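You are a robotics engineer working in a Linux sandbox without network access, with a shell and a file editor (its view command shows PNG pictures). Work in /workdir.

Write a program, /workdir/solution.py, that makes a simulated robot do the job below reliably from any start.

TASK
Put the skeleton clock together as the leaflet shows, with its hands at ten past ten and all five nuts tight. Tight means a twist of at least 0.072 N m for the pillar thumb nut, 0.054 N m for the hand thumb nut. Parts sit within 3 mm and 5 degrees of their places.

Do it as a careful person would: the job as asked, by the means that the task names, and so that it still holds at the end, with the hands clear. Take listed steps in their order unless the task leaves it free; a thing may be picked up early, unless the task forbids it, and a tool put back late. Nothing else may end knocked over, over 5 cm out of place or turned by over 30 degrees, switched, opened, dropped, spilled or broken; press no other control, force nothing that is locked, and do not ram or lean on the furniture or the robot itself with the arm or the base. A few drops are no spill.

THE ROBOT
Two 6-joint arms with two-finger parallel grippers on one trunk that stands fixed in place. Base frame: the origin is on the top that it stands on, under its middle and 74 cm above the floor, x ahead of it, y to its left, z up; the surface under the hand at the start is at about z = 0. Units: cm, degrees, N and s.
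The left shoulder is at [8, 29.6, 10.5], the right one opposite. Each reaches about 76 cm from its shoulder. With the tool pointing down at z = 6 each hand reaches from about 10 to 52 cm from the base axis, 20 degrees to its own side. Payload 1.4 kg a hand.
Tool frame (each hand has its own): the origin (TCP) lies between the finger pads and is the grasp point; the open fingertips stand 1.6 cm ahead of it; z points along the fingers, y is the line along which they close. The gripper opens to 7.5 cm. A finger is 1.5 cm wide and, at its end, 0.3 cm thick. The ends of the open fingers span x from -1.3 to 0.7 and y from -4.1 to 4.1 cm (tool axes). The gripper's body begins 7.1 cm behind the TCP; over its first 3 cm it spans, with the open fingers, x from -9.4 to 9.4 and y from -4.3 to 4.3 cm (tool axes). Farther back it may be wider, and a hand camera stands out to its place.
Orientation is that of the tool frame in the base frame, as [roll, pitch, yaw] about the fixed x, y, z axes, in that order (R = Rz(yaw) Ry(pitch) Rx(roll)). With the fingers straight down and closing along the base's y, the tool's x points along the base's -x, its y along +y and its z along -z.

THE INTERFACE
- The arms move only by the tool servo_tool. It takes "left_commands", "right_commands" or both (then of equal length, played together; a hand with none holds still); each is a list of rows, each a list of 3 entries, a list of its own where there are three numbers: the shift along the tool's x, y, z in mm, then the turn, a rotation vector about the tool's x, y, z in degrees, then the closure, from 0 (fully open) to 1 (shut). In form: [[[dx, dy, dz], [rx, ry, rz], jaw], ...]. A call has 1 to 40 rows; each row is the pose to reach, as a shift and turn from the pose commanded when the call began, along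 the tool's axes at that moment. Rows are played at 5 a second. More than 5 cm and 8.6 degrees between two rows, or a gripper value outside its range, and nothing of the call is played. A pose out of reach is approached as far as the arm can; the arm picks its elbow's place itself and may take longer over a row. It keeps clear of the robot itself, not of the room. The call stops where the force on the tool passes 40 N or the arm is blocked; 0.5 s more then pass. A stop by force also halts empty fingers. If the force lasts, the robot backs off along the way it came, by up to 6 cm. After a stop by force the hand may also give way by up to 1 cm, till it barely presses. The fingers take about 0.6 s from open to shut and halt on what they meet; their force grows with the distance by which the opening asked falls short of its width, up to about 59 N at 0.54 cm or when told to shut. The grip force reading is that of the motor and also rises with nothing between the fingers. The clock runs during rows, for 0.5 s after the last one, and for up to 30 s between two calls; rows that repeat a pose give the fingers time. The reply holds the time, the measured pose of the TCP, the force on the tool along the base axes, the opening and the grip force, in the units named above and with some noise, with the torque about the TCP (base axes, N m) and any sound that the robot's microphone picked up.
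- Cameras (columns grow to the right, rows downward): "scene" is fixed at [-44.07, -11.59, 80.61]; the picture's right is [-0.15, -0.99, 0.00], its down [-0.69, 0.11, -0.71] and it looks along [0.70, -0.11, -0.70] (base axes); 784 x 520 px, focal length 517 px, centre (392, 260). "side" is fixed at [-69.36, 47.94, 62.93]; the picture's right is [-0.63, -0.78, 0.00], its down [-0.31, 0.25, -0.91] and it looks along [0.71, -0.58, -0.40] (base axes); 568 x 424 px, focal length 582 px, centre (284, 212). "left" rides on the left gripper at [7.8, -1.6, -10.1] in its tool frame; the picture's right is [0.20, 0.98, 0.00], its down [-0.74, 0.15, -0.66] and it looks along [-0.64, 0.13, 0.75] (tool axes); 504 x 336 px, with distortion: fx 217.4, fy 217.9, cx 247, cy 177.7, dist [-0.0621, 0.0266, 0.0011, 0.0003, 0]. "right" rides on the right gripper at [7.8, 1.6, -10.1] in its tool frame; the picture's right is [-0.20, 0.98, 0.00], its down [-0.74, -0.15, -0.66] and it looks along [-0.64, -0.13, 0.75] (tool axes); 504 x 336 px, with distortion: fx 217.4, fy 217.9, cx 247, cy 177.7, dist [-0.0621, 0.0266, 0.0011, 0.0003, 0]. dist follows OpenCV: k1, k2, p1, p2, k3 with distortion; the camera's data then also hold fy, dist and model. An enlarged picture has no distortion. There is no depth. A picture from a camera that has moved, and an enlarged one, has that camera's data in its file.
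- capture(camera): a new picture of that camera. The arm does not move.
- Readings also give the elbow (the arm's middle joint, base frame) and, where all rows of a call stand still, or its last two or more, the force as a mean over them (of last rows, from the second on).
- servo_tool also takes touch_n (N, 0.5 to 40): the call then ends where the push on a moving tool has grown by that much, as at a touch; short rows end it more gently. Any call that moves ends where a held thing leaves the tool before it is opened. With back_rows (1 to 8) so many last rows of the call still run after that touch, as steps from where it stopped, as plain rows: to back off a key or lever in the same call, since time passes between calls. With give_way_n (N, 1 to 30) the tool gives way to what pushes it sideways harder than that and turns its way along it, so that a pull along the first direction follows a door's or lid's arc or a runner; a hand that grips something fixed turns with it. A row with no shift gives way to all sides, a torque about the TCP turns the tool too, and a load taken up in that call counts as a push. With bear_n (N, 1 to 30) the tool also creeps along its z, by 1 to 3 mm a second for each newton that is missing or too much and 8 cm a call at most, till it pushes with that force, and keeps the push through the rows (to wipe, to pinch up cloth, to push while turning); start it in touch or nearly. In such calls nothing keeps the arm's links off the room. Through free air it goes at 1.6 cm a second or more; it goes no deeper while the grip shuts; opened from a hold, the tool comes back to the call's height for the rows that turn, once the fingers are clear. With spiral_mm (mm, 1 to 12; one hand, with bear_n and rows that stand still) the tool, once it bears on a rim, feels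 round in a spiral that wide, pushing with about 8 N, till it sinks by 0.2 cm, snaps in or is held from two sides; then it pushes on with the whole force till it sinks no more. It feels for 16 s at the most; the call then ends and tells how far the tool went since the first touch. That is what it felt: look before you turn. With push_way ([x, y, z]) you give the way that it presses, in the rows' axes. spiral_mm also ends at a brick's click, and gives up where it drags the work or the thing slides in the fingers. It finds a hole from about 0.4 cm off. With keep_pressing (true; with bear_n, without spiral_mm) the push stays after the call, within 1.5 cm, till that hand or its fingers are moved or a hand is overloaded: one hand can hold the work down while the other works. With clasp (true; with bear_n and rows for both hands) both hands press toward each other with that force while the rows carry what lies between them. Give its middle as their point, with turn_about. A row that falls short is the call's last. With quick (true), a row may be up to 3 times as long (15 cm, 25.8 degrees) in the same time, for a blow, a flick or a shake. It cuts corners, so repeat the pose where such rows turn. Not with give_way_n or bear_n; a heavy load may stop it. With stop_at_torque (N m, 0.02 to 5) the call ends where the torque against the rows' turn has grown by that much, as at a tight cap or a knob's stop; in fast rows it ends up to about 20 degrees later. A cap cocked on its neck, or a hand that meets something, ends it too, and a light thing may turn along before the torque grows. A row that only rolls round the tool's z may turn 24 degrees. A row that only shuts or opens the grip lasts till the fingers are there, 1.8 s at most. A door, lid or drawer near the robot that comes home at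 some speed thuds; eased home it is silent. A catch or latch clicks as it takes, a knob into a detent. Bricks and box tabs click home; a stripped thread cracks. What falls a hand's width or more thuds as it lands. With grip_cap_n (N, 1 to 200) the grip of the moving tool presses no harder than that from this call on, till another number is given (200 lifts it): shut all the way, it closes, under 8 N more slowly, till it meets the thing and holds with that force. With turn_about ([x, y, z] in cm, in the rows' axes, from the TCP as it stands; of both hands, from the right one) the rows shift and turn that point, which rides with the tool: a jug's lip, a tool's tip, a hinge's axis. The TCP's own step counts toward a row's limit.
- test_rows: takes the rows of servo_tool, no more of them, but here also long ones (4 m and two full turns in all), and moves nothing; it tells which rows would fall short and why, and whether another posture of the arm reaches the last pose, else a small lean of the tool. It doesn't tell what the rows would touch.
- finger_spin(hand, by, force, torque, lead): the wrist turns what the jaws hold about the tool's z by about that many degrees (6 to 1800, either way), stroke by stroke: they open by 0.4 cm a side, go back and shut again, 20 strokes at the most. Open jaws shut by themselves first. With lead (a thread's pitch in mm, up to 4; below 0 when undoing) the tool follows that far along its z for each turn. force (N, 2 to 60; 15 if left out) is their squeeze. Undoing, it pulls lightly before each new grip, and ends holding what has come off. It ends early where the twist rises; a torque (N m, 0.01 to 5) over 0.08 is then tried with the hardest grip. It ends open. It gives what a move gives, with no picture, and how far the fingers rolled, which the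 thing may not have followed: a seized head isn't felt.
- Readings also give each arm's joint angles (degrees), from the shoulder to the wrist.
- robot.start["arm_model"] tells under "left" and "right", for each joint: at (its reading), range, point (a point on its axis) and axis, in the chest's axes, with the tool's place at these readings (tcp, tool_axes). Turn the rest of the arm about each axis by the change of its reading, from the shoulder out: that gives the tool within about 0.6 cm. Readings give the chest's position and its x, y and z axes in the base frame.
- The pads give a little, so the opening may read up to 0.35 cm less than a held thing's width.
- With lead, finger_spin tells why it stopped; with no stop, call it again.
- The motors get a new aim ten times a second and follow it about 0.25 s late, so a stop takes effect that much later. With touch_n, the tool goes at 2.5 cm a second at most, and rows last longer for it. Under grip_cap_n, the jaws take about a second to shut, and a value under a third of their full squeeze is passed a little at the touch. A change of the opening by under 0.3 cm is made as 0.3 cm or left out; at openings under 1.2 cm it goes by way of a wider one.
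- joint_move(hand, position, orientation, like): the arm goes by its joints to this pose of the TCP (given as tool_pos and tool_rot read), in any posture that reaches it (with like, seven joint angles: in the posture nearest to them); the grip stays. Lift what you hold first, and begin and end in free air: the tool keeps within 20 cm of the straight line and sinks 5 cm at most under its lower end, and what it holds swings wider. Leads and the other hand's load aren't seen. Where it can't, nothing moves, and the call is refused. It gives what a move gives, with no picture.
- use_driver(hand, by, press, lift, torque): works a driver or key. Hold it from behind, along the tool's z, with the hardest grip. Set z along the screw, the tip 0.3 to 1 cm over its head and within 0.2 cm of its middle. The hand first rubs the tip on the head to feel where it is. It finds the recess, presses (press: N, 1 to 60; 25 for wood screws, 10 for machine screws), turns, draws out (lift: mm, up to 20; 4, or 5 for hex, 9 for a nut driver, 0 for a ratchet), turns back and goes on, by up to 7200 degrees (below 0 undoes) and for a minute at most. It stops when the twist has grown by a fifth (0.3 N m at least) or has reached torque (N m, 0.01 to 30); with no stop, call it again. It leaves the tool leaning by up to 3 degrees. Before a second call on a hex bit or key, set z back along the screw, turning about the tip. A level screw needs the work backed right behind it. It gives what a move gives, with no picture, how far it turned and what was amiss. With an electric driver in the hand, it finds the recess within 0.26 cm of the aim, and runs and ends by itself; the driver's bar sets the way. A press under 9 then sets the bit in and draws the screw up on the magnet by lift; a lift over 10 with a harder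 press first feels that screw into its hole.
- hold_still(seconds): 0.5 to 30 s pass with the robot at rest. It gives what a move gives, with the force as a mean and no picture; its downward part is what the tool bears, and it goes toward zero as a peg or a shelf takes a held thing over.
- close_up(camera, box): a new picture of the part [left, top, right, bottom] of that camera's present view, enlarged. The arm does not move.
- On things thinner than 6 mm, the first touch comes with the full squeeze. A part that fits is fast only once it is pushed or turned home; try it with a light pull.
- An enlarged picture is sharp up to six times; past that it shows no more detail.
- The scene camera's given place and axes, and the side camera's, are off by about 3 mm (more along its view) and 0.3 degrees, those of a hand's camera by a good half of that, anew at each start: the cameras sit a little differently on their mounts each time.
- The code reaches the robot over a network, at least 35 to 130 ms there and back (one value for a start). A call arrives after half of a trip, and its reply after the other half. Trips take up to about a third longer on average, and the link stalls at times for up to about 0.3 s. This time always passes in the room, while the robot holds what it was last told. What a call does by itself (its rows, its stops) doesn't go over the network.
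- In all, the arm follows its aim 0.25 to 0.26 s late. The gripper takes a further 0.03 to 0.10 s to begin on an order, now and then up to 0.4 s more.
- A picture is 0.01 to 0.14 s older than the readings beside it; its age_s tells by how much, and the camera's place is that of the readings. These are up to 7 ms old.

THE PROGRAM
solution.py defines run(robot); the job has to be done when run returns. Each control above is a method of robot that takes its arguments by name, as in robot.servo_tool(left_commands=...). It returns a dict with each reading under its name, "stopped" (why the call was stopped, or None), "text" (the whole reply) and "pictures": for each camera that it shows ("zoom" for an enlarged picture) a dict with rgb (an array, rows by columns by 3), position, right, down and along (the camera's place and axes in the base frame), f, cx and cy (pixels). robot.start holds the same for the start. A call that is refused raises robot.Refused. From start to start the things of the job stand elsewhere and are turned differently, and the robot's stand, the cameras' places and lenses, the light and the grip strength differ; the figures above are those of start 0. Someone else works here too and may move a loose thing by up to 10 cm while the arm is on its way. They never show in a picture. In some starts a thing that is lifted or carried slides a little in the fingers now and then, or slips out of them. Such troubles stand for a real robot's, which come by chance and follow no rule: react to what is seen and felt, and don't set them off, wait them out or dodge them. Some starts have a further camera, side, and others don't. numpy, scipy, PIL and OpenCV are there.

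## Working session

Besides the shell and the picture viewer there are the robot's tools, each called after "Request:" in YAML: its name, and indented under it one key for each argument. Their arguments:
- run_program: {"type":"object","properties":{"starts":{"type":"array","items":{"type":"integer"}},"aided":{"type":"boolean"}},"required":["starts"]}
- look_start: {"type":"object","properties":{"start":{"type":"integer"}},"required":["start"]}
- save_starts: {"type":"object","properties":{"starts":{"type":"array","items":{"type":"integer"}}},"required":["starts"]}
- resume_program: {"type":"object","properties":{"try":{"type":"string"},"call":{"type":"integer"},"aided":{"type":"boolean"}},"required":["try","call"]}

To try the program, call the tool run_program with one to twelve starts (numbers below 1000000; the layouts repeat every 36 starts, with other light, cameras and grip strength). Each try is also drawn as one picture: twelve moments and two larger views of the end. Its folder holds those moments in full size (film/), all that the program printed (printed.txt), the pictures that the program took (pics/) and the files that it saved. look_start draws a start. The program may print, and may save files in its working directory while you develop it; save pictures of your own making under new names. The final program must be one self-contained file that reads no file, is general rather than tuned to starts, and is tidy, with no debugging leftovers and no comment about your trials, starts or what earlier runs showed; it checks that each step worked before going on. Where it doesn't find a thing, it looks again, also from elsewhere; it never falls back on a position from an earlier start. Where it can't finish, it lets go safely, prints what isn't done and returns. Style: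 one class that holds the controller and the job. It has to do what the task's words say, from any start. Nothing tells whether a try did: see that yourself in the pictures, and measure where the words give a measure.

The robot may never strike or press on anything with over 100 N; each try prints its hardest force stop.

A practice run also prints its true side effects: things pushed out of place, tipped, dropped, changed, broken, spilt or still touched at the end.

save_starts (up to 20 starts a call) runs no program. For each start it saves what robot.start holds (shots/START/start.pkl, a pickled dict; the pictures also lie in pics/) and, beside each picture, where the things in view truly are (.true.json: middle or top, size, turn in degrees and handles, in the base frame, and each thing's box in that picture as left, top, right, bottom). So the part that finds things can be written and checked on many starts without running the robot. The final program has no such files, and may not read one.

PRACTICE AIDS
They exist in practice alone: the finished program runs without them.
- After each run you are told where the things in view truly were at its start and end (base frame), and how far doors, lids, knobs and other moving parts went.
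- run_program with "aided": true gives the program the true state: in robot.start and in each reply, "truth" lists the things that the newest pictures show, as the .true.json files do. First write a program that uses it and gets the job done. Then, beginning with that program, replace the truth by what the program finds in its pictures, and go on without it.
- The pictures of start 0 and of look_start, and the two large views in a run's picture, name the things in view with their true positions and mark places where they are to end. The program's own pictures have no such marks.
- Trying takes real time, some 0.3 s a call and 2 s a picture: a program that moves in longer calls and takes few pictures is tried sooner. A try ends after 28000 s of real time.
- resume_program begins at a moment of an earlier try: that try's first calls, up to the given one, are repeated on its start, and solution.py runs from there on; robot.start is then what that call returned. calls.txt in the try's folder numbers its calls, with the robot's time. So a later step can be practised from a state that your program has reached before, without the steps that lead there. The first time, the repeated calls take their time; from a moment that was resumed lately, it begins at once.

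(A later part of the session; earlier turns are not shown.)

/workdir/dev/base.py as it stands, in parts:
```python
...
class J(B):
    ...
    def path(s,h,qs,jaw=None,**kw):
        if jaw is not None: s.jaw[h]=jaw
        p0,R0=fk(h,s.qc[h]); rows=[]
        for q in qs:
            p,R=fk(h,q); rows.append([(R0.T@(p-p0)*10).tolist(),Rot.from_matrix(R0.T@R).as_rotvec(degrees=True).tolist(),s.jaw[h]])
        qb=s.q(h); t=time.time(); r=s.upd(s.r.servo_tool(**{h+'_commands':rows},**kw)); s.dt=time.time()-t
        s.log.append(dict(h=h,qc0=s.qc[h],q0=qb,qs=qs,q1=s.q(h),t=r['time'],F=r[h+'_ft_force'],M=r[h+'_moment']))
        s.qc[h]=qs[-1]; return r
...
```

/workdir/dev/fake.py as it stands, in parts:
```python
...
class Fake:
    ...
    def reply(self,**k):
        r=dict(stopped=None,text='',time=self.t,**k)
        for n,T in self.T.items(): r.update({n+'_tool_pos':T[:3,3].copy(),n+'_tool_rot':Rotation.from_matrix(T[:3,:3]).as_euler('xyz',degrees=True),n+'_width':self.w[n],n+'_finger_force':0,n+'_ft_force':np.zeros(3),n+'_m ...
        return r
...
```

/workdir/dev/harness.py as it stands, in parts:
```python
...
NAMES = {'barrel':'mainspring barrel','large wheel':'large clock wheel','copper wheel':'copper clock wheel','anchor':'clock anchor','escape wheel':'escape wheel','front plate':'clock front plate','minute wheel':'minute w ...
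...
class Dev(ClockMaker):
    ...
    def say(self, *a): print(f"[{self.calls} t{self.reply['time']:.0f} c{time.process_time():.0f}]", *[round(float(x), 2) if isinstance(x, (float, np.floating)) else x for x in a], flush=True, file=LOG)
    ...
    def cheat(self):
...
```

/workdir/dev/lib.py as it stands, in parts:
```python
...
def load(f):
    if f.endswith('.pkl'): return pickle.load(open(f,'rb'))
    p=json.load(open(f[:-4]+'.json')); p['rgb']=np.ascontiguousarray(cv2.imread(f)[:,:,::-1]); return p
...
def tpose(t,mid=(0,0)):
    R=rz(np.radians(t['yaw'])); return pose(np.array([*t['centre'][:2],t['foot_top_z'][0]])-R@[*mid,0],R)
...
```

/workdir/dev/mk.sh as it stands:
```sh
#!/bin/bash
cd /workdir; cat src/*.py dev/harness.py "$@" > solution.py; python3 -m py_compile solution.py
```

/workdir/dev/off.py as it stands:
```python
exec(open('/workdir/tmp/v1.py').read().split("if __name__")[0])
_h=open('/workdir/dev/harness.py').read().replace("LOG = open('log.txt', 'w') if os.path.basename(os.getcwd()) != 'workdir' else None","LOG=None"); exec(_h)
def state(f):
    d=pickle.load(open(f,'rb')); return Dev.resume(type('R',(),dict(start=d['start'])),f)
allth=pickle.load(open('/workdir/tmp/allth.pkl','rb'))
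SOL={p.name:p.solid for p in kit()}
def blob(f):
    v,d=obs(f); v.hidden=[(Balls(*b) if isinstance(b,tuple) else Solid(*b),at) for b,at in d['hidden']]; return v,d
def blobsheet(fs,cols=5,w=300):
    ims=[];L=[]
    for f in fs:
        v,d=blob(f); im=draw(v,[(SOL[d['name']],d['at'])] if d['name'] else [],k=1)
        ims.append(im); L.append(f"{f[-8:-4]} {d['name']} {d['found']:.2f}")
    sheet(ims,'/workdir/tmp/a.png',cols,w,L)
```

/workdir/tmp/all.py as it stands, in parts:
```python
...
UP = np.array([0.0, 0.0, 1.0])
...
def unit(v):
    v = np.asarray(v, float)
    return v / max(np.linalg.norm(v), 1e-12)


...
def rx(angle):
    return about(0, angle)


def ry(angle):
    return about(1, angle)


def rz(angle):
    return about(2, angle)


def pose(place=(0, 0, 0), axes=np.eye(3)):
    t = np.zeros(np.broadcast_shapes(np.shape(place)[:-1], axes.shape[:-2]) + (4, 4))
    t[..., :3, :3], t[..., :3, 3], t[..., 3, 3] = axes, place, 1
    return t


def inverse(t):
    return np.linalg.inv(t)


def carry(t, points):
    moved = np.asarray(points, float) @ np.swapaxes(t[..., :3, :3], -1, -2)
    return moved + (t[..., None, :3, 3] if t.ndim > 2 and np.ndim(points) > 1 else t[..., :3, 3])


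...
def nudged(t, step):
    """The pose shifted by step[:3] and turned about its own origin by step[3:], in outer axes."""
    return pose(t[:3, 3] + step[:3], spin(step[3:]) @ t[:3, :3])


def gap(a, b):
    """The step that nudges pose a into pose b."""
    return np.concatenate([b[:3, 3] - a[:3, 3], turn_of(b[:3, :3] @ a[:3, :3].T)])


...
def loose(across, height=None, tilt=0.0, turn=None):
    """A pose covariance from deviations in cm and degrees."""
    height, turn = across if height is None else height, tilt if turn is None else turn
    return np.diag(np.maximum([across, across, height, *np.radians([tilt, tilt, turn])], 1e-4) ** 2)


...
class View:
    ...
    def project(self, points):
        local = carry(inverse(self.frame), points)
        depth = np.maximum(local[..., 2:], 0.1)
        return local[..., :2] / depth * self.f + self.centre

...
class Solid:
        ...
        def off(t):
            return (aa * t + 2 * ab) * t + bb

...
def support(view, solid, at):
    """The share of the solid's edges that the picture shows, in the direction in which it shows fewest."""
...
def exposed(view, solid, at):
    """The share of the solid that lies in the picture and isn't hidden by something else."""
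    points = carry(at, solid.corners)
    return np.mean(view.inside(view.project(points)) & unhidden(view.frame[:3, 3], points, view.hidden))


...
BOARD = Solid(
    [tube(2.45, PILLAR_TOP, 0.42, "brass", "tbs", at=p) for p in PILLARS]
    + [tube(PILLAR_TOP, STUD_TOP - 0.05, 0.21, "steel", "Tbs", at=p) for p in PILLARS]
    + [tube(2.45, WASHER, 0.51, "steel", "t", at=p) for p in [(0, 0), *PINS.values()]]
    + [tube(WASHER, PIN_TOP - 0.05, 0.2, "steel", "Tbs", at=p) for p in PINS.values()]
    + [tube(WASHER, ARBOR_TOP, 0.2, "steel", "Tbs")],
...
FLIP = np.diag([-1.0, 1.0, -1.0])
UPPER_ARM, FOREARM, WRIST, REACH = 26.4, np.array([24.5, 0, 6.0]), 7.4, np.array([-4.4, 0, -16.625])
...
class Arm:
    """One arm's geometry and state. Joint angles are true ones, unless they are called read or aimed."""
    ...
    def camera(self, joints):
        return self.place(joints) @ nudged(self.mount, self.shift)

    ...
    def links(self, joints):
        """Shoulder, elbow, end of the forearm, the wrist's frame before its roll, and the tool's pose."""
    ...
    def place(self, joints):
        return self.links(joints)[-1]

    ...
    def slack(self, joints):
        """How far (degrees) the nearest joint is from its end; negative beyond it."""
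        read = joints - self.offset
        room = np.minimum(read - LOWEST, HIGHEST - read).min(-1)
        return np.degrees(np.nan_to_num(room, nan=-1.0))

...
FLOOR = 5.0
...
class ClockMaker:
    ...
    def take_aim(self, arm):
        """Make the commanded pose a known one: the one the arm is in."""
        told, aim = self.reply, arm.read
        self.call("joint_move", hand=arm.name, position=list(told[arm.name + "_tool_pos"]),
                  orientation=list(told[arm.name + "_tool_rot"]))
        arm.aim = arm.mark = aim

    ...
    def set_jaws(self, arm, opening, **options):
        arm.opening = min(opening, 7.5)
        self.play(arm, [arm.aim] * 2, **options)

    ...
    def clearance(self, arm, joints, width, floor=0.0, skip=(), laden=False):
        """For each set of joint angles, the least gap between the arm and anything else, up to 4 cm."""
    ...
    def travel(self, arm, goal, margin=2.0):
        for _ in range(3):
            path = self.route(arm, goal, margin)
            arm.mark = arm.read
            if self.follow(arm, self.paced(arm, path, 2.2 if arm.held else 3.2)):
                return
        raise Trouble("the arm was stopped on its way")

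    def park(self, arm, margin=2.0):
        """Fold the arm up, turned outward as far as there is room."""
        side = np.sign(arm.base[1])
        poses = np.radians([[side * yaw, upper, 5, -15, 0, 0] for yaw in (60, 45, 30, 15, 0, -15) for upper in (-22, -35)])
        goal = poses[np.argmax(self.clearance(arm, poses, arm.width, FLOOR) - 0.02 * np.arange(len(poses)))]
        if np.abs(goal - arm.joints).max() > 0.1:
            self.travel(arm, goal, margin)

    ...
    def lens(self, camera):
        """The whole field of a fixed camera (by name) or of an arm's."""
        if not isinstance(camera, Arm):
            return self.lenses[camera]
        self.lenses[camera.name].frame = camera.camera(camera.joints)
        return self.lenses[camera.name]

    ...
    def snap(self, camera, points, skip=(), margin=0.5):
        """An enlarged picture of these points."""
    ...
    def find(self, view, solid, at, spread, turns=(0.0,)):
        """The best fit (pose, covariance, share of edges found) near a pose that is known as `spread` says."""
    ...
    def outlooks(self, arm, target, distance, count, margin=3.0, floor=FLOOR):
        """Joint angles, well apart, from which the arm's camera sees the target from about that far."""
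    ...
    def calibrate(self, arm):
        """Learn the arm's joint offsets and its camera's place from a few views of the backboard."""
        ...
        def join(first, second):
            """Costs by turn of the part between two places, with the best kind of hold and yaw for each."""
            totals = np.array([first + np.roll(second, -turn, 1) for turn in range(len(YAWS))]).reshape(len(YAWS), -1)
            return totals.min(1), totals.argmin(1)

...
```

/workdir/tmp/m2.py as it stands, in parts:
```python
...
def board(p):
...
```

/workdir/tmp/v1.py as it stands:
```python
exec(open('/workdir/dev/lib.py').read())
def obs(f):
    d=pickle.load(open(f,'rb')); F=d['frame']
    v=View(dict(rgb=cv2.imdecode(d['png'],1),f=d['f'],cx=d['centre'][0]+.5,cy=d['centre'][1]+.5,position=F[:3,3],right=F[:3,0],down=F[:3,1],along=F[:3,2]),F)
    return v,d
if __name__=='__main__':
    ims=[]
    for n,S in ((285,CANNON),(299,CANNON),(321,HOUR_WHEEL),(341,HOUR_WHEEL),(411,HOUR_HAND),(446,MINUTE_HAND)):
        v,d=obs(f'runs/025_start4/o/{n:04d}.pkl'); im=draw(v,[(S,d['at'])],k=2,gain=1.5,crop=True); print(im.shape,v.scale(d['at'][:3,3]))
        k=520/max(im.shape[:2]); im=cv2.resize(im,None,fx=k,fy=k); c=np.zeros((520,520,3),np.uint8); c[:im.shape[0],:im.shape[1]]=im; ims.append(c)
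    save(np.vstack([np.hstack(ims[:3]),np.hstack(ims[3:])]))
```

```bash
cd /workdir && cat > tmp/c1.py <<'E'
exec(open('/workdir/dev/off.py').read())
from scipy.optimize import least_squares
MID={'anchor': (.55, 0), 'hour hand': (0, 1.45), 'minute hand': (0, 2.35)}
data={}
for d in sorted(glob.glob('runs/034_*')):
    st=int(d.split('start')[-1]); th=allth[st]; c=state(sorted(glob.glob(d+'/state_*.pkl'),key=os.path.getmtime)[0])
    Q={int(f[-8:-4]):f for f in glob.glob(d+'/q/*.pkl')}; P=[[],[]]; B=[[],[]]
    for f in sorted(glob.glob(d+'/b/*.pkl')):
        b=pickle.load(open(f,'rb'))
        if b['found']<.45 or 'nut' in b['name']: continue
        t=[t for t in th if t['name']==NAMES[b['name']]][0]
        if t['tilt']>2: continue
        T=tpose(t,MID.get(b['name'],(0,0))); m=SOL[b['name']].middle
        if np.linalg.norm(carry(T,m)-carry(b['at'],m))>5: continue
        q=pickle.load(open(Q[max(k for k in Q if k<int(f[-8:-4]))],'rb')); i=int(q['arm']=='right')
        P[i].append((q['reads'][i],unit(carry(inverse(b['frame']),carry(b['at'],m))),carry(T,m)))
    for f in sorted(glob.glob(d+'/o/*.pkl')):
        o=pickle.load(open(f,'rb'))
        if o['name']=='board':
            i=int(np.argmin([np.linalg.norm(a.camera(j)[:3,3]-o['frame'][:3,3]) for a,j in zip(c.arms,o['joints'])]))
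            B[i].append((o['reads'][i],inverse(o['frame'])@o['at']))
    data[st]=(c,P,B,tpose(th[0]))
    for i,a in enumerate(c.arms):
        def cam(x,r): return a.place(r+x[:6])@nudged(a.mount,x[6:12])
        def res(x,pts=True):
            R=[x/np.array([*np.radians([3]*6),.2,.2,.2,*np.radians([.2]*3)])]
            for r,rel in B[i]: R.append(gap(cam(x,r)@rel,data[st][3])/[.1,.1,.1,.005,.005,.008])
            if pts:
                for r,ray,p in P[i]: R.append((unit(carry(inverse(cam(x,r)),p))-ray)/.004)
            return np.concatenate(R)
        x0=np.concatenate([a.offset,a.shift]); x=least_squares(res,x0).x; xb=least_squares(res,x0,args=(False,)).x
        def err(x): 
            e=[np.degrees(np.linalg.norm(unit(carry(inverse(cam(x,r)),p))-ray)) for r,ray,p in P[i]]; return np.array([np.mean(e),np.max(e)]) if e else 0
        print(st,i,len(P[i]),'online',err(x0),'boardonly',err(xb),'all',err(x),'| off',np.degrees(x[:6]).round(1),'d',np.degrees(x0-x)[:6].round(1),'bres',np.abs([gap(cam(x,r)@rel,data[st][3])*[1,1,1,57,57,57] for r,rel in B[i]]).max(0))
E
python3 tmp/c1.py
```

```text
0 0 3 online [0.39 0.41] boardonly [0.45 0.53] all [0.23 0.29] | off [ 0.8  1.   0.1  1.  -1.3 -1.7] d [-0.4 -0.2 -0.2  0.3  0.2  0.3] bres [0.17 0.15 0.09 0.44 0.15 0.39]
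0 1 7 online [0.47 0.66] boardonly [0.57 0.86] all [0.42 0.92] | off [ 0.5 -0.2 -0.3  1.3 -1.   1.9] d [-0.1  0.2  0.4 -0.5 -0.   0.1] bres [0.12 0.19 0.07 0.51 0.16 0.41]
20 0 7 online [2.26 2.76] boardonly [1.62 2.21] all [1.02 1.39] | off [ 0.1 -1.8  3.4 -4.7 -0.7  3.7] d [-1.5  1.9 -3.8  1.7 -0.  -0.6] bres [0.76 0.12 0.42 0.37 0.64 0.44]
20 1 7 online [2.42 3.9 ] boardonly [1.44 2.85] all [1.14 1.88] | off [-0.9  0.8 -0.6  2.8 -0.8  0.6] d [-1.8 -0.3  1.3 -0.6 -0.1  0.5] bres [0.62 0.19 0.26 0.52 0.21 1.01]
21 0 6 online [1.77 2.64] boardonly [1.07 1.74] all [0.63 1.12] | off [-1.1 -1.7  1.9 -2.3  2.   1.1] d [-0.6  1.9 -2.2 -0.3  0.1 -0.3] bres [0.22 0.33 0.42 0.3  0.74 0.53]
21 1 6 online [1.05 2.16] boardonly [0.37 0.99] all [0.32 0.9 ] | off [ 0.3  0.4  0.3 -0.1 -1.8 -0.4] d [-0.8  0.1 -0.3  0.1 -0.1 -0.1] bres [0.13 0.08 0.08 0.26 0.18 0.31]
29 0 6 online [0.76 0.87] boardonly [0.49 0.7 ] all [0.36 0.51] | off [ 0.   0.2  1.1 -0.8  0.2  0.4] d [ 0.3  0.6 -1.   0.4  0.  -0.5] bres [0.18 0.25 0.14 0.5  0.78 0.52]
29 1 9 online [1.27 2.25] boardonly [0.79 1.54] all [0.37 0.88] | off [-0.5  0.7  0.2  0.2  0.9 -0.9] d [-0.5 -0.  -0.1 -0.4 -0.3  0.9] bres [0.1  0.21 0.18 0.57 1.25 0.41]
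3 0 6 online [3.01 4.67] boardonly [2.72 4.18] all [1.31 1.92] | off [ 2.8 -1.   4.1  0.3 -1.2  2.6] d [-1.7  0.8 -2.1  2.7 -0.4  0.1] bres [0.29 0.61 0.32 1.38 0.52 2.11]
3 1 9 online [1.76 3.28] boardonly [2.14 3.56] all [1.18 2.31] | off [-0.5  1.6  0.   2.5  0.6  0.4] d [-0.1 -1.3  1.2 -0.4  0.   0.9] bres [0.7  0.91 0.44 0.54 1.04 1.1 ]
33 0 4 online [3.23 4.91] boardonly [2.44 4.54] all [1.67 3.47] | off [-1.8 -1.3  1.5 -4.2  0.7 -0.3] d [-0.4  2.1 -2.5 -0.2 -0.5 -1.7] bres [0.52 0.42 0.63 0.55 1.   1.01]
33 1 5 online [2.39 5.24] boardonly [1.15 2.4 ] all [1.01 1.94] | off [-0.1  1.2 -0.   0.8 -1.9  0.5] d [-2.5 -0.5  0.2  0.4  0.3  0.4] bres [0.44 0.1  0.19 0.35 0.12 0.95]
35 0 6 online [1.45 2.08] boardonly [1.15 1.75] all [0.87 1.3 ] | off [ 1.4  1.7 -0.7  2.3 -1.2 -0.8] d [-1.7 -1.4  0.8  0.2  0.7  1.3] bres [0.45 0.09 0.29 0.22 0.49 0.7 ]
35 1 2 online [1.49 2.08] boardonly [1.5  1.77] all [1.4  1.63] | off [-0.6  1.2 -0.6  3.2 -2.2 -0.7] d [ 0.4 -0.7  1.   0.1  0.1  0.1] bres [0.42 0.22 0.23 0.33 0.43 0.9 ]
5 0 5 online [1.56 2.99] boardonly [0.84 2.14] all [0.61 1.45] | off [ 0.5  1.2 -0.8  2.2  2.3 -0.5] d [ 1.1 -0.5  1.1 -0.4  0.3 -0.3] bres [0.22 0.17 0.18 0.36 0.43 0.33]
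5 1 5 online [1.39 2.35] boardonly [0.9  1.63] all [0.51 1.07] | off [-0.6 -0.4  2.3 -3.   2.3  2.2] d [ 1.2  1.1 -2.7  1.1 -0.8 -0.3] bres [0.35 0.24 0.17 0.46 0.86 0.62]
6 0 6 online [0.58 0.78] boardonly [0.25 0.45] all [0.19 0.37] | off [-0.6  0.1  0.6 -0.7  1.9  3.4] d [ 0.6  0.2 -0.3 -0.  -0.  -0.3] bres [0.17 0.04 0.07 0.24 0.24 0.3 ]
6 1 6 online [0.76 1.  ] boardonly [0.87 1.32] all [0.36 0.73] | off [-0.4 -0.5  0.9 -1.   1.7  1.5] d [-0.1  1.  -0.8 -0.  -0.3  0.5] bres [0.23 0.07 0.13 0.59 0.4  0.47]
7 0 6 online [2.14 2.56] boardonly [2.76 3.43] all [1.27 2.11] | off [ 0.1  1.2 -1.3  1.8 -1.8  2. ] d [ 1.1 -0.9  2.   0.1  0.7  0.4] bres [0.62 0.48 0.19 0.6  0.26 0.7 ]
7 1 3 online [1.33 1.77] boardonly [0.62 0.86] all [0.32 0.54] | off [ 0.1  0.1  0.9 -1.2  1.   0.5] d [ 0.8 -1.   1.3 -0.1  0.1  0.3] bres [0.14 0.13 0.1  0.17 0.26 0.37]
```

```bash
cd /workdir && cat > dev/p5.py <<'E'
@guard
def run(robot):
    c=Dev(robot); c.cheat(); truth={t:t.at for t in c.things}
    for a in c.arms: c.take_aim(a)
    for a in c.arms: c.park(a,3)
    out=[]
    for i,a in enumerate(c.arms):
        c.calibrate(a); c.set_jaws(a,.5)
        for k in range(34):
            tg=c.board.at[:3,3]+3*UP
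            js=c.outlooks(a,tg,c.random.uniform(22,48),5)
            if not js: continue
            j=js[c.random.integers(len(js))]
            if k%2:
                j2=j+np.array([0,0,0,0,0,c.random.uniform(-1,1)]); l=c.lens(a); l.frame=a.camera(j2)
                if a.slack(j2)>3 and c.clearance(a,j2[None],a.width,FLOOR)[0]>3 and exposed(l,BOARD,c.board.at)>.9: j=j2
            try: c.travel(a,j,2.5)
            except Trouble: continue
            v=c.snap(a,carry(c.board.at,BOARD.corners),[c.board],2.5)
            at,sp,f=c.find(v,BOARD,c.board.at,loose(1.0,1.0,2,2),(0,-.06,.06)); c.say(a.name,f,gap(c.board.at,at)*[1,1,1,57,57,57],np.degrees(a.read))
            out.append(dict(arm=i,read=a.read,rel=inverse(v.frame)@at,cov=sp,found=f,frame=v.frame,way=a.way,told=c.reply[a.name+'_joint angles'],mount=a.mount,base=a.base,truth=truth[c.board],px=c.lens(a).project(at[:3,3]),sup=support(v,BOARD,at)))
        c.park(a); pickle.dump(out,open('cal.pkl','wb'))
E
dev/mk.sh dev/p5.py
```

```text
(no output)
```

Request:
run_program:
  starts: [33,20,3]
  aided: true

```text
start 33: the program ran to its end; ended at 285 s after 177 calls; force stops 0; side effects: none; picture: runs/035_start33/film.png
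truly, at the start (base frame, cm): clock backboard middle [24.9, 3.6, 6.3], turned 10.0 degrees; mainspring barrel middle [33.9, 30.1, 2.4], turned -78.0 degrees; large clock wheel middle [52.0, 31.0, 1.8], turned 98.0 degrees; copper clock wheel middle [8.7, 16.5, 1.4], turned 52.0 degrees; escape wheel middle [42.1, 11.2, 2.2], turned -137.0 degrees; clock anchor middle [31.5, -11.0, 2.2], turned -174.0 degrees; clock front plate middle [17.9, -15.9, 1.2], turned -6.0 degrees; cannon pinion middle [25.4, 37.2, 2.4], turned -31.0 degrees; minute wheel middle [40.6, 39.9, 1.2], turned 48.0 degrees; hour wheel middle [41.8, 18.0, 2.1], turned -101.0 degrees; clock dial middle [23.6, -35.5, 1.3], turned -28.0 degrees; hour hand middle [51.8, -42.3, 0.4], turned -136.0 degrees; minute hand middle [40.3, -43.5, 0.4], turned -81.0 degrees; pillar thumb nut middle [40.0, -5.9, 0.5], turned -114.0 degrees; pillar thumb nut middle [40.4, -15.5, 0.5], turned 99.0 degrees; pillar thumb nut middle [39.1, -11.9, 0.5], turned 36.0 degrees
truly, at the end (base frame, cm): clock backboard middle [24.9, 3.6, 6.3], turned 10.0 degrees; mainspring barrel middle [33.9, 30.1, 2.4], turned -78.0 degrees; large clock wheel middle [52.0, 31.0, 1.8], turned 98.0 degrees; copper clock wheel middle [8.7, 16.5, 1.4], turned 52.0 degrees; escape wheel middle [42.1, 11.2, 2.2], turned -137.0 degrees; clock anchor middle [31.5, -11.0, 2.2], turned -174.0 degrees; clock front plate middle [17.9, -15.9, 1.2], turned -6.0 degrees; cannon pinion middle [25.4, 37.2, 2.4], turned -31.0 degrees; minute wheel middle [40.6, 39.9, 1.2], turned 48.0 degrees; hour wheel middle [41.8, 18.0, 2.1], turned -101.0 degrees; clock dial middle [23.6, -35.5, 1.3], turned -28.0 degrees; hour hand middle [51.8, -42.3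, 0.4], turned -136.0 degrees; minute hand middle [40.3, -43.5, 0.4], turned -81.0 degrees; pillar thumb nut middle [40.0, -5.9, 0.5], turned -114.0 degrees; pillar thumb nut middle [40.4, -15.5, 0.5], turned 99.0 degrees; pillar thumb nut middle [39.1, -11.9, 0.5], turned 36.0 degrees
done

start 20: the program ran to its end; ended at 284 s after 172 calls; force stops 0; side effects: none; picture: runs/035_start20/film.png
truly, at the start (base frame, cm): clock backboard middle [28.1, 6.3, 6.3], turned -85.0 degrees; mainspring barrel middle [42.9, 11.7, 1.4], turned -102.0 degrees; large clock wheel middle [18.6, 38.1, 1.8], turned -34.0 degrees; copper clock wheel middle [6.1, 15.1, 1.9], turned 129.0 degrees; escape wheel middle [26.8, 23.0, 3.2], turned -139.0 degrees; clock anchor middle [43.4, 28.4, 3.2], turned -101.0 degrees; clock front plate middle [33.7, -14.0, 1.2], turned -106.0 degrees; cannon pinion middle [47.5, 35.9, 2.4], turned 41.0 degrees; minute wheel middle [26.3, 33.4, 1.5], turned 98.0 degrees; hour wheel middle [47.0, 42.6, 2.1], turned -167.0 degrees; clock dial middle [36.2, -41.3, 1.3], turned -78.0 degrees; hour hand middle [49.9, -17.9, 0.4], turned -21.0 degrees; minute hand middle [50.6, -37.3, 0.4], turned -96.0 degrees; pillar thumb nut middle [42.4, -0.2, 0.5], turned 129.0 degrees; pillar thumb nut middle [48.7, -4.1, 0.5], turned -80.0 degrees; pillar thumb nut middle [47.1, 4.3, 0.5], turned 3.0 degrees
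truly, at the end (base frame, cm): clock backboard middle [28.1, 6.3, 6.3], turned -85.0 degrees; mainspring barrel middle [42.9, 11.7, 1.4], turned -102.0 degrees; large clock wheel middle [18.6, 38.1, 1.8], turned -34.0 degrees; copper clock wheel middle [6.1, 15.1, 1.9], turned 129.0 degrees; escape wheel middle [26.8, 23.0, 3.2], turned -139.0 degrees; clock anchor middle [43.4, 28.4, 3.2], turned -101.0 degrees; clock front plate middle [33.7, -14.0, 1.2], turned -106.0 degrees; cannon pinion middle [47.5, 35.9, 2.4], turned 41.0 degrees; minute wheel middle [26.3, 33.4, 1.5], turned 98.0 degrees; hour wheel middle [47.0, 42.6, 2.1], turned -167.0 degrees; clock dial middle [36.2, -41.3, 1.3], turned -78.0 degrees; pillar thumb nut middle [42.4, -0.2, 0.5], turned 129.0 degrees; pillar thumb nut middle [48.7, -4.1, 0.5], turned -80.0 degrees; pillar thumb nut middle [47.1, 4.3, 0.5], turned 3.0 degrees; tuning dial middle [28.8, 74.5, 1.3], turned -90.0 degrees; wheel peg board middle [37.6, 32.7, 1.0], turned -93.0 degrees
done

start 3: the program ran to its end; ended at 302 s after 172 calls; force stops 0; side effects: none; picture: runs/035_start3/film.png
truly, at the start (base frame, cm): clock backboard middle [25.5, -8.1, 6.3], turned 5.0 degrees; mainspring barrel middle [43.1, 29.3, 2.2], turned 163.0 degrees; large clock wheel middle [26.6, 10.1, 2.8], turned -64.0 degrees; copper clock wheel middle [46.8, 19.3, 1.9], turned -85.0 degrees; escape wheel middle [7.8, 15.3, 2.2], turned -150.0 degrees; clock anchor middle [18.0, 33.2, 2.2], turned -9.0 degrees; clock front plate middle [29.4, -30.1, 1.2], turned -76.0 degrees; cannon pinion middle [38.2, -11.2, 1.4], turned 73.0 degrees; minute wheel middle [13.9, 21.3, 0.7], turned 140.0 degrees; hour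 wheel middle [13.3, 7.6, 1.1], turned -15.0 degrees; clock dial middle [18.9, -48.0, 1.3], turned -40.0 degrees; hour hand middle [50.3, -47.2, 0.4], turned -31.0 degrees; minute hand middle [39.3, -53.8, 0.4], turned -10.0 degrees; pillar thumb nut middle [48.9, -17.1, 0.5], turned 130.0 degrees; pillar thumb nut middle [47.5, -10.4, 0.5], turned -172.0 degrees; pillar thumb nut middle [45.0, -21.2, 0.5], turned -151.0 degrees
truly, at the end (base frame, cm): clock backboard middle [25.5, -8.1, 6.3], turned 5.0 degrees; mainspring barrel middle [43.1, 29.3, 2.2], turned 163.0 degrees; large clock wheel middle [26.6, 10.1, 2.8], turned -64.0 degrees; copper clock wheel middle [46.8, 19.3, 1.9], turned -85.0 degrees; escape wheel middle [7.8, 15.3, 2.2], turned -150.0 degrees; clock anchor middle [18.0, 33.2, 2.2], turned -9.0 degrees; clock front plate middle [29.4, -30.1, 1.2], turned -76.0 degrees; cannon pinion middle [38.2, -11.2, 1.4], turned 73.0 degrees; minute wheel middle [13.9, 21.3, 0.7], turned 140.0 degrees; hour wheel middle [13.3, 7.6, 1.1], turned -15.0 degrees; clock dial middle [18.9, -48.0, 1.3], turned -40.0 degrees; hour hand middle [50.3, -47.2, 0.4], turned -31.0 degrees; minute hand middle [39.3, -53.8, 0.4], turned -10.0 degrees; pillar thumb nut middle [48.9, -17.1, 0.5], turned 130.0 degrees; pillar thumb nut middle [47.5, -10.4, 0.5], turned -172.0 degrees; pillar thumb nut middle [41.7, -30.9, 0.5], turned -112.0 degrees
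done
```

```bash
cd /workdir && cat > tmp/c2.py <<'E'
exec(open('/workdir/dev/off.py').read())
from scipy.optimize import least_squares
def torques(a,q):
    sh,el,end,hand,tool=a.links(q); yaw=rz(q[0]); ay=yaw[:,1]
    masses=[((sh+el)/2,1.0),((el+end)/2,.9),(end,.4),(hand[:3,3],.4),(carry(tool,(-3,0,-11.)),.7)]
    t=lambda p,ax,k: sum(np.cross(c-p,-UP*m)@ax for c,m in masses[k:])
    return np.array([0,t(sh,ay,0)/50,t(el,ay,1)/50,t(end,ay,3)/10,t(hand[:3,3],hand[:3,0],4)/10,t(hand[:3,3],hand[:3,2],4)/5])
def load_cal(st,i,run='035'):
    D=[o for o in pickle.load(open(f'runs/{run}_start{st}/cal.pkl','rb')) if o['arm']==i and o['found']>.5]
    a=Arm(['left','right'][i],pickle.load(open(f'shots/{st%36}/start.pkl','rb'))); a.mount=D[0]['mount']; a.base=D[0]['base']; return a,D
def fitm(a,D,terms,show=True):
    n=dict(gain=6,sag=6,way=6,h1=12,h2=12,h3=12,f=1,quad=6,pp=2); idx={}; k=18
    for t in terms: idx[t]=slice(k,k+n[t]); k+=n[t]
    for o in D: o['tq']=torques(a,o['read'])
    def seen(x,o):
        q=o['read']; d=x[:6].copy(); rel=o['rel']
        for t in terms:
            p=x[idx[t]]
            if t=='gain': d+=p*q
            if t=='quad': d+=p*q*q
            if t=='sag': d+=p*o['tq']
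            if t=='way': d+=p*o['way']
            if t[0]=='h': d+=p[:6]*np.sin(int(t[1])*q)+p[6:]*np.cos(int(t[1])*q)
            if t=='f': rel=pose(rel[:3,3]*[1,1,1+p[0]],rel[:3,:3])
        return a.place(q+d)@nudged(a.mount,x[6:12])@rel
    def res(x): return np.concatenate([gap(seen(x,o),nudged(o['truth'],x[12:18]))/[.1,.1,.1,.004,.004,.004] for o in D]+[x[:6]/.05,x[6:9]/.2,x[9:12]/.004,x[12:15]/.05,x[15:18]/[.001,.001,.006],x[18:]/.1])
    s=least_squares(res,np.zeros(k),loss='soft_l1',f_scale=2); x=s.x; r=res(x)[:6*len(D)].reshape(-1,6)*[.1,.1,.1,.23,.23,.23]
    if show: print('  ',terms,'rms',np.sqrt((r**2).mean(0)),'cost',round(s.cost),' '.join(f'{t}{np.degrees(x[idx[t]]).round(1)}' for t in terms))
    return x,r
if __name__=='__main__':
  for st in (33,20,3):
    for i in (0,1):
        a,D=load_cal(st,i); print(st,i,len(D))
        for terms in ([],['gain'],['sag'],['way'],['f'],['gain','sag','way']): fitm(a,D,terms)
E
time python3 tmp/c2.py
```

```text
33 0 34
   [] rms [0.11 0.14 0.1  0.29 0.2  0.2 ] cost 199 
   ['gain'] rms [0.13 0.13 0.06 0.2  0.3  0.21] cost 180 gain[ 0.1  0.9  0.1 -0.4 -0.1  0.1]
   ['sag'] rms [0.13 0.11 0.06 0.19 0.29 0.2 ] cost 177 sag[ 0.   0.5  1.9 -0.1  0.3 -0.8]
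   ['way'] rms [0.11 0.12 0.09 0.25 0.23 0.16] cost 180 way[-0.1  0.1  0.  -0.  -0.  -0. ]
   ['f'] rms [0.1  0.15 0.1  0.29 0.2  0.2 ] cost 197 f[-0.5]
   ['gain', 'sag', 'way'] rms [0.12 0.1  0.06 0.19 0.3  0.17] cost 163 gain[ 0.3  1.7 -0.1 -0.  -1.   0. ] sag[ 0.  -0.8  2.4 -0.2 -2.  -0.6] way[-0.2  0.   0.  -0.   0.  -0.1]
33 1 33
   [] rms [0.1  0.09 0.07 0.22 0.21 0.17] cost 95 
   ['gain'] rms [0.09 0.08 0.07 0.21 0.19 0.17] cost 79 gain[-0.5 -0.3 -0.  -0.3 -0.4 -0.1]
   ['sag'] rms [0.09 0.08 0.07 0.2  0.19 0.17] cost 88 sag[-0.   0.   0.5  0.4  0.8  0.7]
   ['way'] rms [0.08 0.07 0.07 0.21 0.17 0.11] cost 72 way[-0.2 -0.1 -0.  -0.  -0.1 -0.1]
   ['f'] rms [0.1  0.08 0.07 0.22 0.2  0.17] cost 94 f[-0.3]
   ['gain', 'sag', 'way'] rms [0.06 0.06 0.07 0.18 0.18 0.12] cost 60 gain[-0.4 -1.8  0.1  0.3 -0.6 -0.3] sag[-0.   1.2  0.1  0.3 -0.5 -3.2] way[-0.1 -0.1 -0.1 -0.  -0.1 -0.1]
20 0 34
   [] rms [0.09 0.07 0.08 0.21 0.17 0.13] cost 128 
   ['gain'] rms [0.1  0.06 0.06 0.16 0.18 0.16] cost 111 gain[ 0.1  0.7  0.1 -0.2 -0.4 -0. ]
   ['sag'] rms [0.11 0.07 0.05 0.16 0.17 0.12] cost 108 sag[-0.   0.5  0.4  0.3  1.1  1.5]
   ['way'] rms [0.09 0.06 0.07 0.16 0.13 0.11] cost 114 way[-0.1  0.  -0.  -0.1 -0.1 -0.1]
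   ['f'] rms [0.08 0.08 0.08 0.21 0.17 0.13] cost 123 f[-0.7]
   ['gain', 'sag', 'way'] rms [0.09 0.07 0.05 0.15 0.16 0.16] cost 97 gain[ 0.5  0.8  0.2  0.3 -0.1  0.2] sag[0.  0.1 0.6 0.3 0.  3.1] way[-0.1 -0.  -0.  -0.1 -0.1 -0.1]
20 1 34
   [] rms [0.11 0.12 0.07 0.18 0.22 0.18] cost 124 
   ['gain'] rms [0.09 0.1  0.08 0.2  0.13 0.16] cost 91 gain[-0.7 -0.6 -0.3 -0.5 -0.6 -0.1]
   ['sag'] rms [0.1  0.11 0.06 0.15 0.12 0.16] cost 103 sag[-0.   0.1  0.4  0.6  1.5  1.3]
   ['way'] rms [0.07 0.09 0.07 0.17 0.14 0.1 ] cost 77 way[-0.2 -0.1 -0.1 -0.1 -0.2 -0.1]
   ['f'] rms [0.11 0.12 0.07 0.18 0.22 0.18] cost 124 f[-0.1]
   ['gain', 'sag', 'way'] rms [0.05 0.07 0.06 0.17 0.11 0.12] cost 62 gain[-0.3 -1.  -0.2  0.2 -0.5 -0.1] sag[ 0.   0.5  1.   0.4 -0.1 -1.4] way[-0.2 -0.1 -0.1 -0.1 -0.1 -0.1]
3 0 34
   [] rms [0.12 0.11 0.07 0.18 0.2  0.17] cost 142 
   ['gain'] rms [0.1  0.08 0.07 0.14 0.13 0.16] cost 121 gain[-0.6  0.  -0.2 -0.2 -0.7  0. ]
   ['sag'] rms [0.1  0.1  0.07 0.14 0.14 0.16] cost 120 sag[-0.   0.3 -0.3  0.7  1.6  0.5]
   ['way'] rms [0.07 0.06 0.06 0.16 0.16 0.06] cost 107 way[-0.2 -0.  -0.  -0.  -0.1 -0.1]
   ['f'] rms [0.11 0.11 0.07 0.18 0.2  0.17] cost 138 f[-0.5]
   ['gain', 'sag', 'way'] rms [0.06 0.06 0.06 0.12 0.12 0.05] cost 85 gain[ 0.1 -2.2 -0.   0.4  0.1  0. ] sag[-0.   1.7 -0.6  0.9  1.3 -0.1] way[-0.2 -0.1 -0.1 -0.1 -0.1 -0.1]
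3 1 34
   [] rms [0.08 0.1  0.06 0.18 0.2  0.17] cost 141 
   ['gain'] rms [0.08 0.07 0.06 0.15 0.15 0.17] cost 121 gain[-0.5 -0.4 -0.3 -0.5 -0.7 -0. ]
   ['sag'] rms [0.07 0.08 0.06 0.14 0.14 0.16] cost 125 sag[-0.   0.2 -0.1  0.6  1.4  1. ]
   ['way'] rms [0.08 0.06 0.07 0.13 0.16 0.09] cost 112 way[-0.2 -0.  -0.1 -0.1 -0.1 -0.1]
   ['f'] rms [0.08 0.09 0.06 0.18 0.2  0.17] cost 141 f[-0.2]
   ['gain', 'sag', 'way'] rms [0.06 0.06 0.06 0.14 0.14 0.09] cost 104 gain[-0.2 -0.   0.   0.2 -0.3  0. ] sag[-0.  -0.   0.4  0.4  0.2 -1. ] way[-0.2 -0.  -0.1 -0.  -0.1 -0.1]
real	0m57.202s
user	0m57.234s
sys	0m0.076s
```

```bash
cd /workdir && cat > tmp/c3.py <<'E'
exec(open('/workdir/tmp/c2.py').read().split('if __name__')[0])
MID={'anchor': (.55, 0), 'hour hand': (0, 1.45), 'minute hand': (0, 2.35)}
for st in (33,20,3):
    d=f'runs/034_start{st}'; th=allth[st]; Q={int(f[-8:-4]):f for f in glob.glob(d+'/q/*.pkl')}; c=state(sorted(glob.glob(d+'/state_*.pkl'),key=os.path.getmtime)[0])
    for i in (0,1):
        a,D=load_cal(st,i); x,r=fitm(a,D,[],False); print(st,i,'off',np.degrees(x[:6]),'mount',x[6:9],np.degrees(x[9:12]),'board',x[12:15],np.degrees(x[15:18]),'base',a.base); print('    online',np.degrees(c.arms[i].offset),c.arms[i].shift[:3], 'board',gap(tpose(th[0]),c.board.at)*[1,1,1,57,57,57])
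        for f in sorted(glob.glob(d+'/b/*.pkl')):
            b=pickle.load(open(f,'rb'))
            if b['found']<.45 or 'nut' in b['name']: continue
            t=[t for t in th if t['name']==NAMES[b['name']]][0]; q=pickle.load(open(Q[max(k for k in Q if k<int(f[-8:-4]))],'rb'))
            if t['tilt']>2 or int(q['arm']=='right')!=i or st!=33: continue
            T=tpose(t,MID.get(b['name'],(0,0))); m=SOL[b['name']].middle; cam=a.place(q['reads'][i]+x[:6])@nudged(a.mount,x[6:12]); ray=cam[:3,:3]@carry(inverse(b['frame']),carry(b['at'],m)); p=cam[:3,3]+ray*(carry(T,m)[2]-cam[2,3])/ray[2]
            print('       ',b['name'],(p-carry(T,m))[:2],np.degrees(q['reads'][i]).round())
E
python3 tmp/c3.py
```

```text
33 0 off [-0.57  0.67 -0.81 -4.42 -0.42 -1.87] mount [ 0.19 -0.17 -0.29] [-0.04  0.14  0.05] board [ 1.43 -0.33 -0.04] [-0.11  0.72 -1.19] base [ 6.   30.   10.48]
    online [-2.22  0.76 -1.06 -4.41  0.15 -1.92] [ 0.14 -0.   -0.23] board [ 1.14 -0.83 -0.    0.    0.   -2.74]
        cannon pinion [ 2.37 -0.27] [ 37. -24.  23. -12. -16.  37.]
        large wheel [ 2.01 -0.83] [ 37. -24.  23. -12. -16.  37.]
        escape wheel [ 1.37 -0.82] [-26.   9. -19. -14. -28.  41.]
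        hour wheel [ 1.57 -0.15] [ -2.   7. -14.  -6.  -6. -46.]
33 1 off [-1.    0.25  0.35  1.72 -1.17  0.71] mount [ 0.03  0.13 -0.06] [-0.02  0.36 -0.04] board [-0.12 -0.36  0.04] [ 0.06  0.39 -1.23] base [  6.   -30.    10.48]
    online [-2.67  0.75  0.14  1.18 -1.62  0.89] [ 0.18  0.11 -0.05] board [ 1.14 -0.83 -0.    0.    0.   -2.74]
        dial [-0.88 -0.56] [ -2. -16.   9. -11.   0. -32.]
        front plate [-0.7  -0.15] [ 63. -12.  10. -13.  16. -46.]
        anchor [-0.86 -0.4 ] [ 63. -12.  10. -13.  16. -46.]
        barrel [ 0.06 -0.57] [ 63. -12.  10. -13.  16. -46.]
        hour hand [-1.23 -1.36] [-11.   8. -18. -19.  -2.  -4.]
20 0 off [ 0.38  0.    0.18 -3.4  -1.13  3.22] mount [ 0.23  0.   -0.48] [-0.07 -0.11 -0.03] board [ 1.13 -0.43  0.01] [-0.08  0.44 -0.13] base [ 6.   30.   10.51]
    online [-1.47  0.09 -0.4  -2.99 -0.71  3.16] [ 0.07  0.17 -0.24] board [ 0.71 -1.09  0.01 -0.    0.   -2.1 ]
20 1 off [-1.59  0.15  1.02  2.22 -0.8   0.28] mount [-0.03  0.09 -0.13] [ 0.08  0.06 -0.03] board [-0.15 -0.66  0.06] [ 0.15  0.31 -1.69] base [  6.   -30.    10.51]
    online [-2.72  0.47  0.64  2.22 -0.93  1.1 ] [ 0.09  0.07 -0.13] board [ 0.71 -1.09  0.01 -0.    0.   -2.1 ]
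3 0 off [ 3.06  1.27 -0.2   4.32 -2.39  3.6 ] mount [0.07 0.1  0.06] [ 0.06 -0.11 -0.05] board [-0.04  0.02  0.17] [-0.    1.41  2.76] base [ 6.   30.   10.49]
    online [ 1.15 -0.23  2.02  2.98 -1.57  2.65] [0.04 0.23 0.08] board [-0.83 -0.16  0.01  0.    0.    0.06]
3 1 off [-1.51  1.07  0.54  2.37  1.35  0.84] mount [ 0.05 -0.06 -0.15] [ 0.09 -0.2   0.01] board [-0.77 -0.11  0.07] [ 0.29  1.23 -1.14] base [  6.   -30.    10.49]
    online [-0.56  0.27  1.17  2.01  0.65  1.35] [ 0.13 -0.06 -0.13] board [-0.83 -0.16  0.01  0.    0.    0.06]
```

```bash
cd /workdir && cat > tmp/c4.py <<'E'
exec(open('/workdir/tmp/c2.py').read().split('if __name__')[0])
for st in (33,20,3):
  AD=[load_cal(st,i) for i in (0,1)]
  for mode in ('common','each'):
    def res(x):
        R=[]
        for i,(a,D) in enumerate(AD):
            y=x[12*i:12*i+12]; T=nudged(pose((0,0,0)),x[24:30]); 
            if mode=='each': T=T@pose(a.base)@nudged(np.eye(4),x[30+6*i:36+6*i])@pose(-a.base)
            q=np.array([o['read']+y[:6]+x[42]*o['way'] for o in D]); S=T@a.place(q)@nudged(a.mount,y[6:])@np.array([o['rel'] for o in D])
            R+=[gap(s,D[0]['truth'])/[.1,.1,.1,.004,.004,.004] for s in S]+[y[:6]/.05,y[6:9]/.2,y[9:]/.004]
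        return np.concatenate(R+[x[24:30]/[2,2,2,.05,.05,.05],x[30:42]/np.tile([.3,.3,.3,.005,.005,.005],2)])
    s=least_squares(res,np.zeros(43)); x=s.x; k=[1,1,1,57.3,57.3,57.3]
    print(st,mode,round(s.cost),'trunk',x[24:30]*k,'way',np.degrees(x[42]).round(2),*([x[30:36]*k,x[36:42]*k] if mode=='each' else ['off',np.degrees(x[:6]),np.degrees(x[12:18]),'\n      mount',x[6:12]*k,x[18:24]*k]))
  d=pickle.load(open(f'shots/{st}/start.pkl','rb')); print(d['chest position'],d['chest axes'],d['arm_model']['left']['point'][0],d['arm_model']['left']['axis'][0])
E
python3 tmp/c4.py
```

```text
33 common 175 trunk [-0.53 -0.25 -0.28  0.18 -0.84  3.02] way -0.05 off [-2.33  0.87 -1.13 -4.32 -0.53 -1.9 ] [-2.7   0.53  0.67  1.52 -1.09  0.57] 
      mount [ 0.13 -0.11 -0.14 -0.01  0.19  0.04] [ 0.08  0.09 -0.27 -0.11  0.34 -0.03]
33 each 154 trunk [-0.5  -0.19 -0.24  0.1  -0.87  2.93] way -0.05 [-0.09  0.04  0.27  0.   -0.27 -0.02] [ 0.08 -0.05 -0.28 -0.27  0.26 -0.03]
[-0.01, 0.0, 10.48] [[1.0, 0.0, 0.0], [0.0, 1.0, 0.0], [0.0, 0.0, 1.0]] [6.0, 30.0, -4.09] [0.0, 0.0, -1.0]
20 common 110 trunk [ 0.03  0.04 -0.48 -0.03 -0.6   2.63] way -0.08 off [-1.91  0.4  -0.62 -2.89 -1.12  3.04] [-2.49  0.13  1.07  2.46 -0.76  0.17] 
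      mount [ 0.17  0.07 -0.49  0.02 -0.03 -0.05] [ 0.05  0.02 -0.38  0.01  0.04 -0.  ]
20 each 85 trunk [ 0.05  0.09 -0.33 -0.08 -0.58  2.52] way -0.08 [-0.07  0.19  0.2   0.15 -0.11 -0.02] [ 0.07 -0.19 -0.21 -0.35  0.1  -0.02]
[-0.0, 0.01, 10.51] [[1.0, 0.0, 0.0], [0.0, 1.0, 0.0], [0.0, 0.0, 1.0]] [6.0, 30.0, -4.09] [0.0, 0.0, -1.0]
3 common 167 trunk [ 1.71  0.24 -1.22 -0.24 -1.46 -0.57] way -0.06 off [ 1.14  0.79 -0.16  5.05 -2.43  3.35] [-0.06  0.83  0.12  3.21  1.41  1.06] 
      mount [ 0.11  0.11 -0.32  0.06 -0.19 -0.06] [ 0.1  -0.11 -0.46  0.01 -0.21  0.03]
3 each 86 trunk [ 1.67  0.37 -0.91 -0.18 -1.49 -0.54] way -0.08 [ 0.04  0.49 -0.08  0.34 -0.1   0.01] [ 0.   -0.49  0.06 -0.28  0.07  0.  ]
[0.01, 0.0, 10.49] [[1.0, 0.0, 0.0], [0.0, 1.0, 0.0], [0.0, 0.0, 1.0]] [6.0, 30.0, -4.09] [0.0, 0.0, -1.0]
```

```bash
cd /workdir && cat > tmp/c5.py <<'E'
exec(open('/workdir/tmp/c2.py').read().split('if __name__')[0])
def fk(a,q,g):
    yaw,(u,f,w)=rz(q[:,0]),np.cumsum(q[:,1:4],-1).T
    p=a.base+(2+g[0])*yaw[...,0]+g[1]*yaw[...,1]+(UPPER_ARM+g[2])*(yaw@ry(u))[...,2]+yaw@ry(f)@(FOREARM*(1+g[3]/25))
    ax=yaw@ry(w); p=p-(WRIST+g[4])*ax[...,2]+g[5]*ax[...,0]; ax=ax@rx(q[:,4]); p=p+g[6]*ax[...,0]+g[7]*ax[...,1]; ax=ax@rz(q[:,5])
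    return pose(p+ax@REACH,ax@FLIP)
for st in (33,20,3):
  for i in (0,1):
    a,D=load_cal(st,i); Q=np.array([o['read'] for o in D]); W=np.array([o['way'] for o in D]); REL=np.array([o['rel'] for o in D]); TQ=np.array([torques(a,q) for q in Q]); k=[1,1,1,57.3,57.3,57.3]
    for mode in ('','s','g','sgt'):
        def res(x):
            rel=pose(REL[:,:3,3]*(1+x[19]*('s' in mode)),REL[:,:3,:3])
            S=nudged(np.eye(4),x[12:18])@fk(a,Q+x[:6]+x[18]*W+x[28:34]*TQ*('t' in mode),x[20:28]*('g' in mode))@nudged(a.mount,x[6:12])@rel
            E=np.hstack([S[:,:3,3]-D[0]['truth'][:3,3],Rotation.from_matrix(S[:,:3,:3]@D[0]['truth'][:3,:3].T).as_rotvec()])
            return np.concatenate([(E/[.05,.05,.05,.002,.002,.002]).ravel(),x[:6]/.05,x[6:9]/.2,x[9:12]/.004,x[12:18]/[2,2,2,.05,.05,.05],x[19:20]/.02,x[20:28]/.3,x[28:34]/.01])
        s=least_squares(res,np.zeros(34)); x=s.x; r=res(x)[:6*len(D)].reshape(-1,6)*[.05,.05,.05,.115,.115,.115]
        print(st,i,mode.ljust(3),round(s.cost),np.sqrt((r**2).mean(0)),'way',np.degrees(x[18]).round(2),'mount',x[6:9],'scale%',(100*x[19]).round(2),x[20:28] if 'g' in mode else '',np.degrees(x[29:34]) if 't' in mode else '')
E
python3 tmp/c5.py
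```

```text
33 0     394 [0.12 0.1  0.07 0.29 0.18 0.19] way -0.04 mount [ 0.1  -0.07 -0.14] scale% 0.0  
33 0 s   394 [0.12 0.1  0.07 0.29 0.18 0.2 ] way -0.04 mount [ 0.12 -0.08 -0.14] scale% 0.15  
33 0 g   354 [0.11 0.09 0.05 0.28 0.18 0.19] way -0.04 mount [ 0.1   0.   -0.24] scale% 0.0 [-0.4  -0.21  0.01  0.26 -0.14 -0.02 -0.02  0.  ] 
33 0 sgt 329 [0.11 0.09 0.05 0.23 0.22 0.17] way -0.04 mount [-0.12  0.   -0.29] scale% -1.64 [-0.26 -0.21 -0.34 -0.23 -0.17 -0.01 -0.01  0.04] [ 0.21  0.9  -0.03  0.37 -1.14]
33 1     188 [0.06 0.05 0.07 0.21 0.16 0.13] way -0.07 mount [ 0.1   0.12 -0.31] scale% 0.0  
33 1 s   185 [0.06 0.06 0.06 0.21 0.16 0.12] way -0.07 mount [ 0.07  0.11 -0.26] scale% -0.29  
33 1 g   165 [0.06 0.05 0.05 0.21 0.16 0.12] way -0.07 mount [ 0.11  0.1  -0.39] scale% 0.0 [-0.34 -0.1   0.12  0.2   0.18 -0.01 -0.01  0.12] 
33 1 sgt 150 [0.05 0.06 0.05 0.19 0.15 0.12] way -0.07 mount [-0.01  0.07 -0.2 ] scale% -0.85 [-0.31 -0.1  -0.09 -0.08  0.12 -0.03 -0.03  0.14] [ 0.03  0.52  0.27  1.21 -0.38]
20 0     171 [0.07 0.06 0.07 0.17 0.15 0.11] way -0.06 mount [ 0.15  0.07 -0.36] scale% 0.0  
20 0 s   168 [0.07 0.06 0.07 0.17 0.15 0.11] way -0.06 mount [ 0.11  0.08 -0.34] scale% -0.33  
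20 0 g   154 [0.07 0.05 0.05 0.18 0.15 0.11] way -0.06 mount [ 0.14  0.08 -0.39] scale% 0.0 [-0.19 -0.12  0.06  0.2   0.04 -0.04 -0.04 -0.  ] 
20 0 sgt 123 [0.07 0.05 0.05 0.11 0.14 0.11] way -0.05 mount [ 0.01  0.11 -0.28] scale% -1.08 [ 0.05 -0.12 -0.08 -0.17  0.17 -0.01 -0.01  0.02] [0.38 0.57 0.38 0.88 0.41]
20 1     131 [0.06 0.06 0.07 0.15 0.11 0.09] way -0.1 mount [ 0.02  0.02 -0.34] scale% 0.0  
20 1 s   131 [0.06 0.06 0.07 0.15 0.11 0.09] way -0.1 mount [ 0.02  0.02 -0.34] scale% 0.01  
20 1 g   115 [0.05 0.05 0.05 0.15 0.11 0.09] way -0.1 mount [ 0.02  0.02 -0.42] scale% -0.0 [-0.36 -0.03 -0.06  0.15  0.03 -0.   -0.    0.05] 
20 1 sgt 85 [0.05 0.05 0.05 0.11 0.07 0.09] way -0.1 mount [-0.05 -0.01 -0.17] scale% -0.41 [-0.11 -0.02 -0.09 -0.01 -0.02 -0.03 -0.03  0.07] [0.26 0.15 0.35 1.46 0.15]
3 0     185 [0.07 0.07 0.08 0.16 0.13 0.11] way -0.09 mount [ 0.04  0.1  -0.02] scale% 0.0  
3 0 s   183 [0.07 0.07 0.08 0.16 0.13 0.11] way -0.09 mount [ 0.03  0.11 -0.01] scale% -0.19  
3 0 g   146 [0.06 0.05 0.06 0.16 0.13 0.11] way -0.09 mount [-0.    0.16 -0.1 ] scale% 0.0 [-0.54 -0.02 -0.11  0.2   0.07  0.05  0.05 -0.09] 
3 0 sgt 110 [0.06 0.05 0.06 0.1  0.09 0.11] way -0.08 mount [-0.12  0.18  0.11] scale% -0.88 [-0.3  -0.04 -0.21 -0.05  0.11  0.03  0.03 -0.07] [ 0.35 -0.26  0.52  1.33  0.25]
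3 1     125 [0.05 0.05 0.05 0.13 0.15 0.1 ] way -0.07 mount [ 0.08 -0.09 -0.23] scale% 0.0  
3 1 s   124 [0.05 0.05 0.05 0.13 0.15 0.1 ] way -0.07 mount [ 0.06 -0.09 -0.22] scale% -0.17  
3 1 g   118 [0.05 0.05 0.04 0.13 0.15 0.1 ] way -0.07 mount [ 0.08 -0.09 -0.28] scale% 0.0 [-0.22  0.01  0.04  0.14  0.09 -0.   -0.   -0.03] 
3 1 sgt 94 [0.05 0.05 0.04 0.1  0.12 0.1 ] way -0.06 mount [-0.02 -0.1  -0.12] scale% -0.7 [ 0.02  0.   -0.04 -0.12  0.06 -0.01 -0.01 -0.04] [ 0.33  0.25  0.31  1.25 -0.1 ]
```

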